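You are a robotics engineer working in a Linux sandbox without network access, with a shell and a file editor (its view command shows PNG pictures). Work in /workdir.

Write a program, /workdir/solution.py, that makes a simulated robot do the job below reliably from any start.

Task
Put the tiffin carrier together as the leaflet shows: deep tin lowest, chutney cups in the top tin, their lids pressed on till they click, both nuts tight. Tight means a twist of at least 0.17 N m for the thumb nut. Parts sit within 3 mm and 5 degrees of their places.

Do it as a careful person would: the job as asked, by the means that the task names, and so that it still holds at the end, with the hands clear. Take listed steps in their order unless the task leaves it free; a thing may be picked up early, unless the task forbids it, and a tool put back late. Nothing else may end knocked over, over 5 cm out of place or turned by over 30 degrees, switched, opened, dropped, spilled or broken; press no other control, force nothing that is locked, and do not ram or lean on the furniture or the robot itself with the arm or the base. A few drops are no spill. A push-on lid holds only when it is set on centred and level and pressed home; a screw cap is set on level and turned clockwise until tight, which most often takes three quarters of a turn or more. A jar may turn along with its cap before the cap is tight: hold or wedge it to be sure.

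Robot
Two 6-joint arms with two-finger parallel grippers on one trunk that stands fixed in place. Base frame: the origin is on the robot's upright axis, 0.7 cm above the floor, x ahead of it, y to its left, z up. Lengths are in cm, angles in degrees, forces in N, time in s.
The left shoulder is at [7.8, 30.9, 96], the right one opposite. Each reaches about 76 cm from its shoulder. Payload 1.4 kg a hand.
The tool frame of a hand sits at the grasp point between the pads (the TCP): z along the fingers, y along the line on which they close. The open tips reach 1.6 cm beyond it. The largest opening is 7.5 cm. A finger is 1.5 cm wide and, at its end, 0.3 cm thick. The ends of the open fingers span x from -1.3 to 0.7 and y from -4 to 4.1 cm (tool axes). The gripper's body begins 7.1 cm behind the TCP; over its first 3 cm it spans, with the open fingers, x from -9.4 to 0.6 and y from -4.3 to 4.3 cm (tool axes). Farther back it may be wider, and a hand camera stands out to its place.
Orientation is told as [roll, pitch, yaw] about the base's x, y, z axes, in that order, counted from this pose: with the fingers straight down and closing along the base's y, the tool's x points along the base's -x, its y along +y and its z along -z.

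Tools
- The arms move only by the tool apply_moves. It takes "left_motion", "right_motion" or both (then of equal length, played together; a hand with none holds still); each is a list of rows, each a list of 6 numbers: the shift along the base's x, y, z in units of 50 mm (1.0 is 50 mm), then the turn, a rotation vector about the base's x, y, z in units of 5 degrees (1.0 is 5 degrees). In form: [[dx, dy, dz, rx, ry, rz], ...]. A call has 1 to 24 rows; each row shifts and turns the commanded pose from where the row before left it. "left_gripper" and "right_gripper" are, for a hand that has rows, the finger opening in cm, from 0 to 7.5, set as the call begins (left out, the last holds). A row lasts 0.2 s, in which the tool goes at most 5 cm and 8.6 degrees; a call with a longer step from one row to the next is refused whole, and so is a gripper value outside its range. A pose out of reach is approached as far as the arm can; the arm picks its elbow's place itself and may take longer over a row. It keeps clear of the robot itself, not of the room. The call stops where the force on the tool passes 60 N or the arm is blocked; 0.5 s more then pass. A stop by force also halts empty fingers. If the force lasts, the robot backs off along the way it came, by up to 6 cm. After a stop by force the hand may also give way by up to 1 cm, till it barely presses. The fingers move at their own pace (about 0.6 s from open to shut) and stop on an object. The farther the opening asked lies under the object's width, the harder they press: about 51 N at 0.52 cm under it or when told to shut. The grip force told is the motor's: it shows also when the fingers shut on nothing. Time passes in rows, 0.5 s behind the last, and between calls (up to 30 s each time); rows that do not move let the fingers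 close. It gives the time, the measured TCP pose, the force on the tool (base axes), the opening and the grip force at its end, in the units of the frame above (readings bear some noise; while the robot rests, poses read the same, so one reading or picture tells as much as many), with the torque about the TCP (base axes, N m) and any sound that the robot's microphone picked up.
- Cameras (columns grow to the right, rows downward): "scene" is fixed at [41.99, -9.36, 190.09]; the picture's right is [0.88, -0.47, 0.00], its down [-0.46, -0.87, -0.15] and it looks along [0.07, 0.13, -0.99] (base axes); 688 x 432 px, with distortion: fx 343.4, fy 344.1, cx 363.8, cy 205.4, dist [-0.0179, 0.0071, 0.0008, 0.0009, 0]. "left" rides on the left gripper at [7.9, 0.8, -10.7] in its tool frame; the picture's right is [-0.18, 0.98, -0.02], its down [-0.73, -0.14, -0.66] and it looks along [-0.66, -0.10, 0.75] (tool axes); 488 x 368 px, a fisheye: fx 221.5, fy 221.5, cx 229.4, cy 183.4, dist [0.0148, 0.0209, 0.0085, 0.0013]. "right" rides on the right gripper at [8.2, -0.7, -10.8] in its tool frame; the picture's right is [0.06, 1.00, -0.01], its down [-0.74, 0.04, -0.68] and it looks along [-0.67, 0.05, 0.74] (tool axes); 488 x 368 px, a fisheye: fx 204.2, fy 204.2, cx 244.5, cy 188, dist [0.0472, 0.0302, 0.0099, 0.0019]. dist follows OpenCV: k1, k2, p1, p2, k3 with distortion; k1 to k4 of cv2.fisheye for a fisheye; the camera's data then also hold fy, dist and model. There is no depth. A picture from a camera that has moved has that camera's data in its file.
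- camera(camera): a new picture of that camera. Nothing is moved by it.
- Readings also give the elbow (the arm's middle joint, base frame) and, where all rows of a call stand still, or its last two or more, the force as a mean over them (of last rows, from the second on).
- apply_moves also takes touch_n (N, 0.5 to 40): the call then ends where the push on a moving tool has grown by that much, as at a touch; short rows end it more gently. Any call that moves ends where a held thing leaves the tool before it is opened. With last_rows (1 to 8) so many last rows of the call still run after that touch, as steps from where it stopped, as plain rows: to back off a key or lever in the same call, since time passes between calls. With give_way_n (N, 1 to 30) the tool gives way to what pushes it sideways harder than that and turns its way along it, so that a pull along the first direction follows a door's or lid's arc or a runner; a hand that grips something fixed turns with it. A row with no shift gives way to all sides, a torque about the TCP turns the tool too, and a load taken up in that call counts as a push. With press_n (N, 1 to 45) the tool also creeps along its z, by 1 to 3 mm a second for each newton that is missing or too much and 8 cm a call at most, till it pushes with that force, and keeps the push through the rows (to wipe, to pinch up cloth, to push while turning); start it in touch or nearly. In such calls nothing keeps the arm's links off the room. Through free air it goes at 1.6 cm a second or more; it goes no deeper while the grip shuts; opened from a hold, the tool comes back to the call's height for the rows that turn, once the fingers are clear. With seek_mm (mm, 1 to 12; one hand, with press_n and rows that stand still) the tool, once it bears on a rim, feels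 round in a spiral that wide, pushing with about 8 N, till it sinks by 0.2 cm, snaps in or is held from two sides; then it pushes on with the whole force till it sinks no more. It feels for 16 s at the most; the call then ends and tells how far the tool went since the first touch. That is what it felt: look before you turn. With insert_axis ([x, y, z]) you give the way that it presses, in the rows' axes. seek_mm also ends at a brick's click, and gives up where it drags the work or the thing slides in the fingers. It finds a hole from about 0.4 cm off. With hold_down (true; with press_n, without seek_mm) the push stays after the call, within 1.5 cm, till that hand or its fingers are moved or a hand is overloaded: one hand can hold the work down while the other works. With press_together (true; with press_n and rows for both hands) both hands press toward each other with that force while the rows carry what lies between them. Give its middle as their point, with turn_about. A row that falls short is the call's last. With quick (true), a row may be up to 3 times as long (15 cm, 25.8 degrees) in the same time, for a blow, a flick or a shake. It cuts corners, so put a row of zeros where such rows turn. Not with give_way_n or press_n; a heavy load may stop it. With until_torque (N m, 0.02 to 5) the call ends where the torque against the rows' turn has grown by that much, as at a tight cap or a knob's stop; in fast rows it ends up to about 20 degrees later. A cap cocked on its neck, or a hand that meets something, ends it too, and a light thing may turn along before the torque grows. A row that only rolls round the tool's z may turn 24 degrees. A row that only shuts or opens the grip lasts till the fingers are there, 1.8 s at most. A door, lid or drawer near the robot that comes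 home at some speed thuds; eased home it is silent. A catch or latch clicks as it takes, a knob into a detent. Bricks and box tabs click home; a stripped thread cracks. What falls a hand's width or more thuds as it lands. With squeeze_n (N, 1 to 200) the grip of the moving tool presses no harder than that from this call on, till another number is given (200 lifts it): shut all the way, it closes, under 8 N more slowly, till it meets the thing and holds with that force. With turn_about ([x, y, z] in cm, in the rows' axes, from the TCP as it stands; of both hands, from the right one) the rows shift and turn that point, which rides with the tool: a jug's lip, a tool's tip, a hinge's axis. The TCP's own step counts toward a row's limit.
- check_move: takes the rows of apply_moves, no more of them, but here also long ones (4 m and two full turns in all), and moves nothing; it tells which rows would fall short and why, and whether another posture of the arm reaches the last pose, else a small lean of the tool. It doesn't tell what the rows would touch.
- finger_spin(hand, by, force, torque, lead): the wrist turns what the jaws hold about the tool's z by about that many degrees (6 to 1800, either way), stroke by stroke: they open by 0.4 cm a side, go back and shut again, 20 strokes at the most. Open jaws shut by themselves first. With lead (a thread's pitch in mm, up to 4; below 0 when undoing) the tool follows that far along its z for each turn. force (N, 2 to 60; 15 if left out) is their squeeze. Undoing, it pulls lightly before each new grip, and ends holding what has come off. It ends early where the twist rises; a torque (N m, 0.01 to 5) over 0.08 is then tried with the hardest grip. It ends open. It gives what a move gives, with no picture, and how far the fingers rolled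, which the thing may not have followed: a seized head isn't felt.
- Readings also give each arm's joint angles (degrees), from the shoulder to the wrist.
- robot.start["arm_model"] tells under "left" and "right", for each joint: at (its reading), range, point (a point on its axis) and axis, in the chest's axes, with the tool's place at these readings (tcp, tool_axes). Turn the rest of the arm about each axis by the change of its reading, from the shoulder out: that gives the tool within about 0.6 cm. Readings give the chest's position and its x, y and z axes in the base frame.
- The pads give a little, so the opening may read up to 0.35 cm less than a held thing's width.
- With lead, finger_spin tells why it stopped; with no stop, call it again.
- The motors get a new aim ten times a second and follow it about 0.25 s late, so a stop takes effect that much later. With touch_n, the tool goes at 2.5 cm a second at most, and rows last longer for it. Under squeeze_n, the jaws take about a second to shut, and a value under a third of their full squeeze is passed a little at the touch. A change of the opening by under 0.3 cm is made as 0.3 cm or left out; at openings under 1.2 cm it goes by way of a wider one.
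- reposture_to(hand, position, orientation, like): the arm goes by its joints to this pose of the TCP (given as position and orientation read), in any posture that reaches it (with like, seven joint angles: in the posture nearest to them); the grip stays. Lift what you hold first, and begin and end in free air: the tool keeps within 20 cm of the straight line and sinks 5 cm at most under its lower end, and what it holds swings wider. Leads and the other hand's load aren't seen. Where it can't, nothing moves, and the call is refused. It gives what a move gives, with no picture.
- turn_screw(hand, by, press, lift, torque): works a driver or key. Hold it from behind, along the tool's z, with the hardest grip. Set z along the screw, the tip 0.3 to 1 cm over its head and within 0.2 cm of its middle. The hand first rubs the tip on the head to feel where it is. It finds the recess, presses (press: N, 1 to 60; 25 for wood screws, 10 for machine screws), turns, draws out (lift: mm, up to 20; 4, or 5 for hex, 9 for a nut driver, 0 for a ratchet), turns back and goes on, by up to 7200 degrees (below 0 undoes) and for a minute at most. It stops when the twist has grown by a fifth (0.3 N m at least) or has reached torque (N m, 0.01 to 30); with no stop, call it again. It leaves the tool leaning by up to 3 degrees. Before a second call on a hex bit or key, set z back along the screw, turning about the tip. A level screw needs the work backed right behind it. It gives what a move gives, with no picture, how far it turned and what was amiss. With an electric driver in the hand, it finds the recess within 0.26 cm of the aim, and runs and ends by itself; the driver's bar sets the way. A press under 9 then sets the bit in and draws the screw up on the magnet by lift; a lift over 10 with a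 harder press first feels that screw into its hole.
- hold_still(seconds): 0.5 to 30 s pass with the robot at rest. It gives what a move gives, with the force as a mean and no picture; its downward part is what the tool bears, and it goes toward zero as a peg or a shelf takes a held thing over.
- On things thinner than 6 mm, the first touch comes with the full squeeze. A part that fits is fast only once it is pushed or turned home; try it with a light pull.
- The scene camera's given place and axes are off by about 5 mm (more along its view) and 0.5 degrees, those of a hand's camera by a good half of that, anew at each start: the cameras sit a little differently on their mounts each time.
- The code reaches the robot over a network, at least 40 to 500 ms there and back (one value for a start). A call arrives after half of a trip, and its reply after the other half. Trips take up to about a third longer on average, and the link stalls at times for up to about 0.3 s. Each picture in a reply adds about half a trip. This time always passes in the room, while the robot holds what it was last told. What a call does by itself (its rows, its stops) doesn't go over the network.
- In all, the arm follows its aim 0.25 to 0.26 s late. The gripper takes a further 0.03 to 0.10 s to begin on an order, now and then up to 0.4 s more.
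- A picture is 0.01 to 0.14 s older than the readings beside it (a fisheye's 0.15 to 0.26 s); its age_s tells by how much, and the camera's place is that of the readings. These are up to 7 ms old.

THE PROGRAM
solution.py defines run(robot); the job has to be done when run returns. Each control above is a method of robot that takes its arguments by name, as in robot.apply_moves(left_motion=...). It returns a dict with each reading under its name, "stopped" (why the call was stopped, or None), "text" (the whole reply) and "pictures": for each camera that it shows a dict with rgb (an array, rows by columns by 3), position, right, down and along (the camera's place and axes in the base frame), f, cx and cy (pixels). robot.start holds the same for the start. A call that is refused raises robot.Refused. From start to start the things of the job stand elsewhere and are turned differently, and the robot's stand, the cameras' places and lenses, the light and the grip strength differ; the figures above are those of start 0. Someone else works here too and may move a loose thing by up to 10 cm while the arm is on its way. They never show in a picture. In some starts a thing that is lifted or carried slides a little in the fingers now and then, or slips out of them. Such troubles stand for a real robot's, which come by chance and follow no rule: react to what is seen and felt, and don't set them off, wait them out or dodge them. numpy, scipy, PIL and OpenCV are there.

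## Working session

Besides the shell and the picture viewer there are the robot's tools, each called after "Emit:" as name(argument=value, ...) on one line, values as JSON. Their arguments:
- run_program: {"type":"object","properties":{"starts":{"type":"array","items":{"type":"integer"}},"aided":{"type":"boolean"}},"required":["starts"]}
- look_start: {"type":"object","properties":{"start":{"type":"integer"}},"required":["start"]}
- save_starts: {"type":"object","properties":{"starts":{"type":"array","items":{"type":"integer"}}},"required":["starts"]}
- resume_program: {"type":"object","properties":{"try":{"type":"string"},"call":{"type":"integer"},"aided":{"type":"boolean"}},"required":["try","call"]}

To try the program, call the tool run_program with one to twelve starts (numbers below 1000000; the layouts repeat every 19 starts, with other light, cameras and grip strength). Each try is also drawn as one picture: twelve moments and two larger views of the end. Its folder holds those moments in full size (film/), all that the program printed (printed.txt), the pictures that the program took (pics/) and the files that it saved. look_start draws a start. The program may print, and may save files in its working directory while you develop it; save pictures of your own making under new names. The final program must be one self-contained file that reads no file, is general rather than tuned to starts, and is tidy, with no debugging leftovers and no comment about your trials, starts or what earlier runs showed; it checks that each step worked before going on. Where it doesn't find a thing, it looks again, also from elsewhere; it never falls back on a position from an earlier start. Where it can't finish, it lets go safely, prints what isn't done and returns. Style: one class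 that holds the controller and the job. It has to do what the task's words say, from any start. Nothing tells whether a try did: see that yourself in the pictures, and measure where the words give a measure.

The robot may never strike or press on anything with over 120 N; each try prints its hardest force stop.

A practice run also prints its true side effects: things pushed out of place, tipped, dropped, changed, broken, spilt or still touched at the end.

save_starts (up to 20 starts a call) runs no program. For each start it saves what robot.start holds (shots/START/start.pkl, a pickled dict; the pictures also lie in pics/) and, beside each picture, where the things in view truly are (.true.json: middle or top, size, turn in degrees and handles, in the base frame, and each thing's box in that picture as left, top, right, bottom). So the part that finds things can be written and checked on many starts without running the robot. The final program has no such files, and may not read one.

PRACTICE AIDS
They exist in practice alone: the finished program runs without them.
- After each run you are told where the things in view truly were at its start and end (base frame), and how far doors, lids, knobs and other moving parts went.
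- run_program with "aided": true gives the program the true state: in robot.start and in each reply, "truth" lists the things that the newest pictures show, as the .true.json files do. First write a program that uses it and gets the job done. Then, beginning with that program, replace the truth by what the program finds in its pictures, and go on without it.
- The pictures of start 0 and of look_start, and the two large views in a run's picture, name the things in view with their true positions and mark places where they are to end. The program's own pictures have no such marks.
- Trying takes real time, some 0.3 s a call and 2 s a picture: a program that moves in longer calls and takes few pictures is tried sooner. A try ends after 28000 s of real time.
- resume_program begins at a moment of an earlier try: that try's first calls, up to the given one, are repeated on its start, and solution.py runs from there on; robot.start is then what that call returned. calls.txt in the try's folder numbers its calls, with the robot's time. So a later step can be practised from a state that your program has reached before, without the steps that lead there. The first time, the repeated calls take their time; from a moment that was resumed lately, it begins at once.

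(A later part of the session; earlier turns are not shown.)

```bash
cd /workdir; wc -l src/*.py; ls dev | head -150; ls runs | tail -30
```

```text
   191 src/a_math.py
   270 src/b_shapes.py
   176 src/c_vision.py
   373 src/d_estimate.py
   268 src/e_motion.py
    58 src/f_grasp.py
   207 src/g_survey.py
   297 src/h_handle.py
    47 src/i_press.py
   143 src/j_screw.py
   108 src/k_job.py
     4 src/z_run.py
  2142 total
G.pkl
all32.sh
armpart.py
att.py
build.sh
c2.py
case.py
cl.py
cp.py
cp_02.pkl
cp_03.pkl
cp_04.pkl
cp_05.pkl
cp_06.pkl
cp_07.pkl
cp_08.pkl
cp_09.pkl
cp_10.pkl
cp_11.pkl
cp_12.pkl
cp_13.pkl
cp_14.pkl
cp_15.pkl
cp_16.pkl
cp_17.pkl
cp_18.pkl
e.py
ed.py
err.pkl
ev.sh
fit0.py
geo.py
ins.py
kin.py
lg.sh
lib.py
libs
mk_surveys.py
mont.py
mounts.pkl
ol.py
pic.py
q.pkl
q.py
replay.py
show.py
src_032b
src_033
sv.py
t1.py
t10.py
t11.py
t12.py
t13.py
t14.py
t15.py
t16.py
t17.py
t18.py
t19.py
t2.py
t20.py
t21.py
t22.py
t23.py
t24.py
t25.py
t26.py
t27.py
t28.py
t3.py
t30.py
t31.py
t32.py
t33.py
t34.py
t35.py
t36.py
t37.py
t38.py
t39.py
t4.py
t40.py
t41.py
t42.py
t43.py
t44.py
t45.py
t46.py
t47.py
t48.py
t49.py
t5.py
t50.py
t51.py
t52.py
t53.py
t54.py
t55.py
t56.py
t57.py
t58.py
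t59.py
t6.py
t60.py
t61.py
t62.py
t63.py
t64.py
t65.py
t66.py
t67.py
t68.py
t69.py
t7.py
t70.py
t71.py
t72.py
t73.py
t74.py
t75.py
t76.py
t77.py
t8.py
t9.py
tail.py
tr.py
vis0.py
wood.png
x1.py
x10.py
x11.py
x12.py
x13.py
x14.py
x15.py
x16.py
x17.py
x2.py
x3.py
x4.py
x5.py
x6.py
x7.py
x8.py
x9.py
xb.py
xbase.py
xbase2.py
030_start63
030_start65
030_start67
030_start68
030_start70
030_start73
030_start74
030_start75
031_start70
032_start77
032_start78
032_start79
032_start80
032_start81
032_start83
032_start85
032_start88
032_start90
032_start91
033_start100
033_start101
033_start103
033_start104
033_start105
033_start106
033_start108
033_start110
033_start111
033_start112
033_start95
```

```bash
cd /workdir; cat src/a_math.py src/b_shapes.py
```

```text
"""Put a tiffin carrier together with two arms.

One Gaussian estimate holds the arms' errors, the cameras' places and the pose of every part. Each
picture improves it by fitting the parts' outlines. Grasps and paths are planned on that estimate,
and every step is checked by eye or by feel before the next one begins.
Lengths are in cm. Angles are in degrees, except in twists, which are in radians.
"""
import itertools
import math
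from functools import partial
from types import SimpleNamespace as Record

import cv2
import numpy as np
from scipy.spatial.transform import Rotation

DEG = math.pi / 180
UP = np.array([0.0, 0.0, 1.0])
FINGERS_DOWN = np.diag([-1.0, 1.0, -1.0])


# ---------------------------------------------------------------- poses

def turn(vector):
    return cv2.Rodrigues(np.array(vector, float))[0]


def turn_vector(rotation):
    return Rotation.from_matrix(rotation).as_rotvec()


def pose(place=(0, 0, 0), rotation=None):
    result = np.eye(4)
    result[:3, 3] = place
    if rotation is not None:
        result[:3, :3] = rotation
    return result


def level(place, yaw=0.0):
    return pose(place, turn(UP * yaw * DEG))


def all_round(place, step=15):
    return [level(place, yaw) for yaw in np.arange(0, 360, step)]


def nudge(twist):
    return pose(twist[:3], turn(twist[3:6]))


def inverse(frame):
    return pose(-frame[:3, 3] @ frame[:3, :3], frame[:3, :3].T)


def carry(frame, points):
    return np.asarray(points) @ frame[:3, :3].T + frame[:3, 3]


def shifted(frame, offset):
    return pose(frame[:3, 3] + offset, frame[:3, :3])


def gap(start, end):
    """The shift and the turn, both in base axes, that lead from one pose to another."""
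    return np.r_[end[:3, 3] - start[:3, 3], turn_vector(end[:3, :3] @ start[:3, :3].T)]


def advanced(frame, step):
    return pose(frame[:3, 3] + step[:3], turn(step[3:]) @ frame[:3, :3])


def adjoint(frame):
    """Maps a twist in the frame's own axes to a twist about the base's origin."""
    rotation = frame[:3, :3]
    result = np.zeros((6, 6))
    result[:3, :3] = result[3:, 3:] = rotation
    result[:3, 3:] = np.cross(frame[:3, 3], rotation.T).T
    return result


def norm(vectors):
    return np.linalg.norm(vectors, axis=-1)


def unit(vectors):
    return vectors / (norm(vectors)[..., None] + 1e-12)


def heading(azimuth):
    azimuth = np.asarray(azimuth) * DEG
    return np.stack([np.cos(azimuth), np.sin(azimuth), 0 * azimuth], -1)


def bearing(vector):
    return math.degrees(math.atan2(vector[1], vector[0]))


def wrapped(angle, period=360):
    return (angle + period / 2) % period - period / 2


def slant(frame):
    return math.degrees(math.acos(min(1.0, max(-1.0, frame[2, 2]))))


def hand_pose(place, azimuth, tilt, lean=0.0):
    """A hand that faces the azimuth, its fingers tilted forward and leaning to the left."""
    return pose(place, turn(UP * azimuth * DEG) @ turn([lean * DEG, 0, 0])
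                @ turn([0, -tilt * DEG, 0]) @ FINGERS_DOWN)


def tip_pose(tip, azimuth, tilt, lean=0.0):
    """A hand with its fingertips at a point. A tilted finger reaches deepest with its near corner."""
    return hand_pose(tip, azimuth, tilt, lean) @ pose([-min(FINGER_BACK, 0.1 + tilt / 45), 0, -FINGERTIP[2]])


def way_out(tool):
    """The steepest way up along the pads' faces, as the shift for 1 cm of height."""
    way = UP - tool[2, 1] * tool[:3, 1]
    return way / way[2]


# ---------------------------------------------------------------- arm kinematics

def forward(arm, angles):
    """The tool's pose at these joint angles, and a point and a direction of each joint's axis."""
    frame, points, axes = np.eye(4), [], []
    for point, axis, angle in zip(arm.points, arm.axes, angles - arm.at):
        point, axis = carry(frame, point), frame[:3, :3] @ axis
        rotation = turn(axis * angle * DEG)
        frame = pose(point - rotation @ point, rotation) @ frame
        points.append(point)
        axes.append(axis)
    return frame @ arm.tool_at, np.array(points), np.array(axes)


def measure_links(arm):
    """Reads the link lengths off the arm's model, in a posture that lays them all in one plane."""
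    tool, points, axes = forward(arm, np.array([0.0, 0, 90, 90, 90, 0]))
    forearm = points[3] - points[2]
    arm.foot, arm.shoulder, arm.mirror = points[0], points[1], np.sign(axes[0, 2])
    arm.upper, arm.lower = norm(points[2] - points[1]), norm(forearm)
    arm.crook = math.atan2(forearm[2], forearm[0])
    arm.drop = points[3, 2] - points[4, 2]
    arm.wrist = carry(inverse(tool), [points[5, 0], points[5, 1], points[4, 2]])


def joint_angles(arm, tool):
    """The joint angles for a tool pose, and how many degrees the elbow is from stretching out."""
    wrist = carry(tool, arm.wrist)
    swing = bearing(wrist - arm.foot)
    local = turn(UP * -swing * DEG) @ tool[:3, :3]
    pitch = math.atan2(local[0, 2], local[2, 2]) % (2 * math.pi)
    yaw = math.asin(min(1.0, max(-1.0, local[1, 2])))
    out = norm((wrist - arm.foot)[:2]) - (arm.shoulder - arm.foot)[0] - arm.drop * math.sin(pitch)
    rise = wrist[2] - arm.shoulder[2] - arm.drop * math.cos(pitch)
    cosine = (out ** 2 + rise ** 2 - arm.upper ** 2 - arm.lower ** 2) / (2 * arm.upper * arm.lower)
    bend = math.acos(min(1.0, max(-1.0, cosine)))
    lift = math.atan2(out, rise) - math.atan2(arm.lower * math.sin(bend), arm.upper + arm.lower * math.cos(bend))
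    hinge = np.array([math.cos(pitch), 0, -math.sin(pitch)])
    roll = math.atan2(-hinge @ local[:, 1], hinge @ local[:, 0])
    elbow = bend + arm.crook
    angles = np.array([swing * DEG * arm.mirror, lift, elbow, pitch - lift - elbow,
                       math.pi / 2 - yaw * arm.mirror, roll * arm.mirror]) / DEG
    return angles, bend / DEG - 18 - 500 * max(0.0, cosine - 1)


def lead(arm, angles, force, point):
    """How far the command has to lead the soft arm for it to exert this force at a point."""
    tool, points, axes = forward(arm, angles)
    torques = np.sum(np.cross(point - points, force) * axes, 1) / 100
    return gap(tool, forward(arm, angles + torques / STIFFNESS / DEG)[0])


def strain(step):
    """A lead of the command, as a share of the most that is asked of an arm."""
    return max(norm(step[:3]) / 21.5, norm(step[3:]) / DEG / 37)


def error_terms(angles, tool, points, axes):
    """What each joint's error may consist of: an offset, a wave over its turn, and sag."""
    weight = np.cross((tool[:3, 3] + points[5]) / 2 - points, -UP) / 50
    return np.hstack([np.diag(term) for term in (np.ones(6), np.sin(angles * DEG), np.cos(angles * DEG),
                                                 np.sum(weight * axes, 1))])


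STIFFNESS = np.array([80, 80, 80, 10, 10, 10])  # of the joints, in N m a radian
ERROR_SPREADS = [0.1, 0.2, 0.2, 2.5, 0.8, 2.0] + 2 * [0.15, 0.2, 0.15, 0.2, 0.7, 0.2] + [0, 0.4, 0.4, 1.6, 1.0, 0]


# ---------------------------------------------------------------- shapes of the parts and of the hand

SPAN = 6.95  # from the carrier's axis to a rod
TINS = ('deep tin', 'shallow tin', 'top tin')
LUGGED = TINS + ('tiffin lid',)
KIT = ('frame', 'top tin', 'tiffin lid', 'deep tin', 'shallow tin', 'handle') + 3 * ('cup lid',) + 3 * ('cup',) + 2 * ('nut',)
HEIGHT = {'frame': 16.0, 'deep tin': 5.6, 'shallow tin': 3.85, 'top tin': 5.0, 'tiffin lid': 2.48,
          'handle': 4.93, 'cup': 3.1, 'cup lid': 0.87, 'nut': 1.35}
# How high each part sits on the finished carrier.
STACK = {'deep tin': 0.95, 'shallow tin': 6.17, 'top tin': 9.67, 'tiffin lid': 14.1, 'handle': 14.87, 'nut': 15.2}
FRAME = Record(disc=5.8, top=1.27, rod=0.275, tab=1.14, tab_end=8.0, tab_top=0.3)
TIN = Record(rim=5.86, mouth=5.64, wall=5.76, foot=0.5, band=1.57, floor=0.7, lug_drop=0.78, lug=0.81, hole=0.37)
SEAT = Record(out=3.17, inner=2.03, outer=2.25, top=1.12)
LID = Record(rim=5.84, top=0.78, dish=4.33, dish_top=0.72, lug=0.85, lug_top=0.77, knob=0.9, plug=5.55)
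HANDLE = Record(tab_top=0.32, half=1.01, hole=0.35, post=3.45, post_half=0.72, bar=0.68, bar_level=4.22)
CUP = Record(rim=1.95, mouth=1.78, wall=1.9)
CAP = Record(rim=2.13, foot=2.13, rest=2.58)
NUT = Record(head=1.2, neck=0.5, boss=0.68, hole=0.37, rest=15.7, drop=0.3)
# The points by which a part is lined up: the holes for the rods, or else its middle.
MARKS = {kind: np.array([[SPAN, 0, z], [-SPAN, 0, z]]) for kind, z in (
    *((tin, HEIGHT[tin] - TIN.lug_drop) for tin in TINS), ('tiffin lid', LID.lug_top), ('handle', HANDLE.tab_top))}
MARKS.update({kind: np.zeros((1, 3)) for kind in ('cup', 'cup lid', 'nut')})
# How wide a part is where it is held, and how hard it is squeezed.
GRIPS = {**dict.fromkeys(TINS, (0.27, 200)), 'frame': (0.5, 200), 'tiffin lid': (1.9, 200), 'handle': (1.5, 200),
         'cup': (3.8, 28), 'cup lid': (4.1, 14), 'nut': (2.4, 25)}
# How far from its seat a small part may seem once it has gone in: sideways and upward.
ENTERED = {'cup': (0.75, 0.25), 'cup lid': (0.7, 0.25), 'nut': (0.55, 0.7)}
# The same once it is let go: sideways, downward, upward, and by its lean. A lid may yet lean on its cup.
SEATED = {'cup lid': (0.4, -0.8, 0.56, 13), 'nut': (0.75, -1.1, 0.7, 15)}
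TILTS = (0, 10, 18, 25, 31, 37, 43, 49, 54)  # by which the fingers may point forward
NUT_OPENING, LUG_OPENING = 3.7, 2.6
PITCH = 0.1
FREE_TURNS = 4.0  # that a nut makes before it can meet the handle
STROKE_STEP = 3
# Twists as the arm feels them, in N m. They include its friction, and leave a margin over the 0.17 asked for.
SNUG, SLIPPING, TIGHT = 0.18, 0.27, 0.37
HAND_GAP, HANDLE_GAP = 4.0, 0.9  # that the hand at a nut keeps from the other hand and from the handle
# Pairs of to-and-fro strokes that free a part which has caught: x, y and yaw in its own axes.
SHAKES = (((0, 0.3, 2.5), (0, -0.3, 2.5)), ((0.5, 0, 0), (0, 0.5, 0)), ((0.35, 0.35, 1.5), (0.35, -0.35, 1.5)))
RELEASE = 0.7  # by how much the fingers open to let go
# Cross-sections of a finger, as its z, its thickness and the x of its far edge.
FINGER = np.array([(1.55, 0.2, -0.55), (-1.4, 0.66, -2.9), (-5.13, 2.22, -5.9), (-6.4, 2.38, -7.0)])
FINGER_BACK = 0.74
FINGERTIP = np.array([0.3, 0, 1.55])


def arc(centre, radius, step, sign=0, middle=0.0, half=180.0):
    """Points and tangents of a level arc. Sign 1 tells that its inside is brighter, -1 its outside."""
    count = max(4, round(2 * half * DEG * round(radius, 1) / step))
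    out = heading(middle + half * ((2 * np.arange(count) + 1) / count - 1))
    return np.asarray(centre) + radius * out, np.cross(UP, out), sign, 1.0


def line(start, end, step):
    start, run = np.array(start, float), np.subtract(end, start)
    count = max(2, round(round(float(norm(run)), 1) / step))
    return start + np.outer((np.arange(count) + 0.5) / count, run), np.tile(unit(run), (count, 1)), 0, 1.0


def flanks(start, end, radius, eye, step):
    """The two lines that bound a cylinder, seen from the eye."""
    start, end = np.array(start, float), np.array(end, float)
    axis = unit(end - start)
    sight = eye - start - axis * ((eye - start) @ axis)
    near = min(0.9, radius / norm(sight))
    offsets = [radius * unit(near * unit(sight) + side * math.sqrt(1 - near ** 2) * np.cross(axis, unit(sight)))
               for side in (1, -1)]
    return [line(start + offset, end + offset, step) for offset in offsets]


def faint(edges, trust=0.35):
    """Marks edges that often fail to show, as where steel mirrors what lies around it."""
    return [(*edge[:3], trust) for edge in edges]


def seat_places():
    return SEAT.out * heading([30, 150, 270])


def outline(kind, eye, step):
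    """The edges that a part may show to an eye, in the part's own axes."""
    facing, top = bearing(eye), HEIGHT[kind]
    sidelong = eye[2] - top < 0.22 * norm(eye)

    def rim(radius, z, sign=0):
        return arc([0, 0, z], radius, step, sign)

    def brim(outer, inner):
        """A bright ring, which from afar or from the side shows as a single edge."""
        if step > 0.42 or sidelong:
            return [arc([0, 0, top], (3 * outer + inner) / 4, step if sidelong else step / 2)]
        return [rim(outer, top, 1), rim(inner, top, -1)]

    def foot(radius, z, half=60):
        return arc([0, 0, z], radius, step, 0, facing, half)

    def wall(radius, low, high):
        return flanks([0, 0, low], [0, 0, high], radius, eye, step)

    def lugs(z, radius, hole, half=115):
        return [edge for side in (1, -1) for edge in (
            arc([side * SPAN, 0, z], radius, 0.6 * step, 0, 90 - 90 * side, half),
            arc([side * SPAN, 0, z], hole, 0.6 * step))]

    if kind == 'frame':
        edges = [rim(FRAME.disc, FRAME.top)] + faint([foot(FRAME.disc, 0, 50)])
        for side in (1, -1):
            x, z = side * SPAN, FRAME.tab_top
            edges += flanks([x, 0, 1.2], [x, 0, 12], FRAME.rod, eye, 1.5 * step)
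            edges += flanks([x, 0, 12], [x, 0, top - 0.1], FRAME.rod, eye, 0.7 * step)
            edges += [arc([x, 0, top], 0.8 * FRAME.rod, step, 0, bearing([x, 0, 0] - eye), 40),
                      line([side * FRAME.tab_end, -0.6, z], [side * FRAME.tab_end, 0.6, z], step)]
            edges += [line([side * 6, y, z], [side * 7.5, y, z], step) for y in (FRAME.tab, -FRAME.tab)]
        return edges
    if kind in TINS:
        edges = brim(TIN.rim, TIN.mouth) + lugs(top - TIN.lug_drop, TIN.lug, TIN.hole)
        edges += faint([foot(TIN.rim, top - TIN.band), arc([0, 0, 0.85], TIN.mouth, 2 * step, 0, facing + 180, 100)])
        edges += faint([foot(TIN.wall, TIN.foot)], 0.5) + wall(TIN.wall, 0.7, top - TIN.band) + wall(TIN.rim, top - 1.4, top - 0.2)
        if kind == 'top tin':
            edges += faint([arc(seat + z * UP, radius, step, sign, bearing(eye - seat) + side, 85)
                            for seat in seat_places() for radius, z, sign, side in (
                                (SEAT.inner, SEAT.top, 1, 0), (SEAT.outer, TIN.floor, -1, 0),
                                (SEAT.inner, TIN.floor, 1, 180), (SEAT.outer, SEAT.top, -1, 180))])
        return edges
    if kind == 'tiffin lid':
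        edges = [rim(LID.knob, top)] + wall(LID.knob, 1.5, top - 0.15) + lugs(LID.lug_top, LID.lug, TIN.hole)
        if eye[2] - LID.top < 0.1 * norm(eye):
            return edges + [arc(LID.top * UP, LID.rim, 2 * step), foot(LID.plug, 0)] + wall(LID.plug, 0, 0.5)
        return edges + [rim(LID.rim, LID.top), rim(LID.dish, LID.dish_top)]
    if kind == 'handle':
        z = HANDLE.tab_top
        edges = lugs(z, HANDLE.half, HANDLE.hole, 90)
        edges += flanks([-3.2, 0, HANDLE.bar_level], [3.2, 0, HANDLE.bar_level], HANDLE.bar, eye, step)
        for side, flank in itertools.product((1, -1), repeat=2):
            x, y = side * HANDLE.post, flank * HANDLE.post_half
            edges += [line([side * 3.7, flank * HANDLE.half, z], [side * 6.3, flank * HANDLE.half, z], step),
                      line([x, y, 0.5], [x, y, top - 0.2], step), line([x, 0, top], [x, y, top], step)]
        return edges
    if kind == 'cup':
        return brim(CUP.rim, CUP.mouth) + faint([foot(CUP.wall, 0)] + wall(CUP.wall, 0.2, top - 0.3), 0.6)
    if kind == 'cup lid':
        return [rim(CAP.rim, top), foot(CAP.foot, 0, 70)] + wall(CAP.foot, 0.1, top - 0.1)
    return ([rim(NUT.head - 0.04, top), foot(NUT.head, NUT.neck, 70), rim(NUT.hole, top), foot(NUT.boss, 0)]
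            + wall(NUT.head, NUT.neck, top))


def hallmark(kind):
    """The level edges by which a part is first noticed from above: its rim, or the handle's bar."""
    edges = outline(kind, 1000 * UP, 0.1)
    return edges[4:6] if kind == 'handle' else edges[:1]


def solids(kind):
    """A part as upright tubes: x, y, inner radius, outer radius, lowest z and highest z."""
    top = HEIGHT[kind]

    def pair(x, *tube):
        return [(x, 0, *tube), (-x, 0, *tube)]

    if kind == 'frame':
        tubes = [(0, 0, 0, 5.7, 0, 1.0)] + pair(SPAN, 0, FRAME.rod, 0, top) + pair(SPAN, 0, 1.05, 0, 0.25)
    elif kind in TINS:
        tubes = [(0, 0, TIN.mouth, 5.74, TIN.foot, top - 0.03), (0, 0, 0, 5.4, 0, 0.55)]
        tubes += pair(SPAN, 0.4, 0.75, top - 1, top - 0.85)
    elif kind == 'tiffin lid':
        tubes = [(0, 0, 0, 5.7, 0, 0.65), (0, 0, 0, 0.8, 0.65, top - 0.05)] + pair(SPAN, 0.4, 0.75, 0.6, 0.72)
    elif kind == 'handle':
        tubes = [(x, 0, 0, 0.55, 3.7, 4.75) for x in np.linspace(-3, 3, 9)]
        tubes += [(x, y, 0, 0.15, 0, 4.8) for x in (3.45, -3.45) for y in (-0.5, -0.25, 0, 0.25, 0.5)]
        tubes += pair(4.5, 0, 0.9, 0, 0.25) + pair(5.7, 0, 0.9, 0, 0.25) + pair(SPAN, 0.4, 0.9, 0, 0.25)
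    elif kind == 'cup':
        tubes = [(0, 0, 1.8, 1.87, 0, top - 0.03), (0, 0, 0, 1.8, 0, 0.1)]
    elif kind == 'cup lid':
        tubes = [(0, 0, 0, 2.08, 0, top - 0.05)]
    else:
        tubes = [(0, 0, 0, 1.17, NUT.neck, top - 0.03), (0, 0, 0, NUT.boss, 0, NUT.neck)]
    return np.array(tubes, float)


def skin(x, y, _, outer, low, high):
    """Points all over the outside of a tube."""
    return np.vstack([arc([x, y, z], outer, 0.6)[0] for z in np.linspace(low, high, 1 + round(high - low))])


SOLIDS = {kind: solids(kind) for kind in HEIGHT}
SKINS = {kind: [skin(*tube) for tube in tubes] for kind, tubes in SOLIDS.items()}
RADIUS = {kind: np.max(norm(tubes[:, :2]) + tubes[:, 3]) for kind, tubes in SOLIDS.items()}


def hidden(points, eye, tubes):
    """Which points lie behind the tubes, seen from the eye."""
    sight = (eye - points)[:, None]
    start = points[:, None, :2] - tubes[:, :2]
    skip = 0.2 / norm(sight)
    inner, outer, low, high = tubes[:, 2:].T
    square, along = np.sum(sight[..., :2] ** 2, -1) + 1e-9, np.sum(start * sight[..., :2], -1)
    root = along ** 2 - square * (np.sum(start ** 2, -1) - outer ** 2)
    result = False
    for side in (1, -1):
        reach = (side * np.sqrt(root.clip(0)) - along) / square
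        z = points[:, 2:] + reach * sight[..., 2]
        result = result | (root > 0) & (reach > skip) & (reach < 1) & (z > low) & (z < high)
    reach = (high - points[:, 2:]) / (sight[..., 2] + 1e-9)
    radius = norm(start + reach[..., None] * sight[..., :2])
    return np.any(result | (reach > skip) & (reach < 1) & (radius >= inner) & (radius < outer), 1)


def distance_to(points, tubes):
    """How far each point is from the nearest tube."""
    inner, outer, low, high = tubes[:, 2:].T
    radius = np.hypot(points[:, :1] - tubes[:, 0], points[:, 1:2] - tubes[:, 1])
    sideways = np.maximum(radius - outer, inner - radius).clip(0)
    upright = np.maximum(points[:, 2:] - high, low - points[:, 2:]).clip(0)
    return np.hypot(sideways, upright).min(1)


def obstacle(frame, tubes):
    """Tubes at a pose, with a ball around them."""
    low, high = tubes[:, 4].min(), tubes[:, 5].max()
    radius = math.hypot((high - low) / 2, np.max(norm(tubes[:, :2]) + tubes[:, 3]))
    return inverse(frame), tubes, carry(frame, (low + high) / 2 * UP), radius


def finger_outline(width, eye):
    """The fingers' edges as their own camera sees them, in the tool's axes."""
    edges = []
    for side in (1, -1):
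        back = [[FINGER_BACK, side * (width / 2 + y), z] for y, z in ((0.22, 1.05), (0.66, -1.4), (2.22, -5.13))]
        edges += [line(start, end, 0.25) for start, end in zip(back, back[1:])]
        edges.append(line([FINGER_BACK, side * width / 2, 1.3], [FINGER_BACK, side * (width / 2 + 0.15), 1.3], 1))
        if width > 3.5 and width / 2 - side * eye[1] > 1:
            edges.append(line([-1.2, side * (width / 2 - 0.05), 0.43], [-4.9, side * (width / 2 + 0.17), -3.63], 0.3))
    return edges


def hand_blocks(width, mount):
    """The hand as blocks in the tool's axes, each given by its corners, indexed along its three sides."""
    def box(xs, ys, zs):
        return np.array(list(itertools.product(xs, ys, zs)), float).reshape(2, 2, 2, 3)

    blocks = [np.array([[[[x, side * (width / 2 + y), z] for y in (0, thick)] for x in (FINGER_BACK, far)]
                        for z, thick, far in sections])
              for side in (1, -1) for sections in zip(FINGER, FINGER[1:])]
    blocks += [box((-9.4, 0.7), (-4.4, 4.4), (-6.6, -10)), box((-7.6, -1.2), (-3.2, 3.2), (-10, -20)),
               box((-9.5, 0.7), (-5.2, 5.2), (-18, -30))]
    camera = carry(mount, box((-1.3, 1.3), (-1.3, 1.3), (-2.4, 0.2)))
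    stalk = box((0, 1), (-0.5, 0.5), (-0.5, 0.5))
    stalk[0] += [-1.5, 0, -12.2]
    stalk[1] += camera.mean((0, 1, 2)) - [1, 0, 0]
    return blocks + [camera, stalk]


def hand_tubes(width, mount):
    """The hand and its wrist, more roughly, as tubes along the tool's z."""
    tubes = [(x, side * (width / 2 + y), 0, radius, low, high) for side in (1, -1) for x, y, radius, low, high in (
        (-0.3, 0.1, 0.9, -1, 1.6), (-1.2, 0.3, 1.7, -3.5, -1), (-2.5, 0.6, 3.0, -6.6, -3.5))]
    x, y, z = mount[:3, 3]
    return np.array(tubes + [(-4.4, 0, 0, 6.0, -10, -6.6), (-4.4, 0, 0, 4.0, -14, -10), (-4.4, 0, 0, 6.5, -28, -14),
                             (x + 0.7, y, 0, 1.8, z - 2.5, z + 1), (x / 2, y, 0, x / 2, z - 2, z - 0.5)])


def block_surface(corners, spacing):
    """Points on the faces of a block."""
    counts = [2 + int(norm(np.diff(corners, axis=axis)).max() / spacing) for axis in range(3)]
    weights = [np.linspace([1, 0], [0, 1], count) for count in counts]
    outside = np.ones(counts, bool)
    outside[1:-1, 1:-1, 1:-1] = False
    return np.einsum('ai,bj,ck,ijkd->abcd', *weights, corners)[outside]
```

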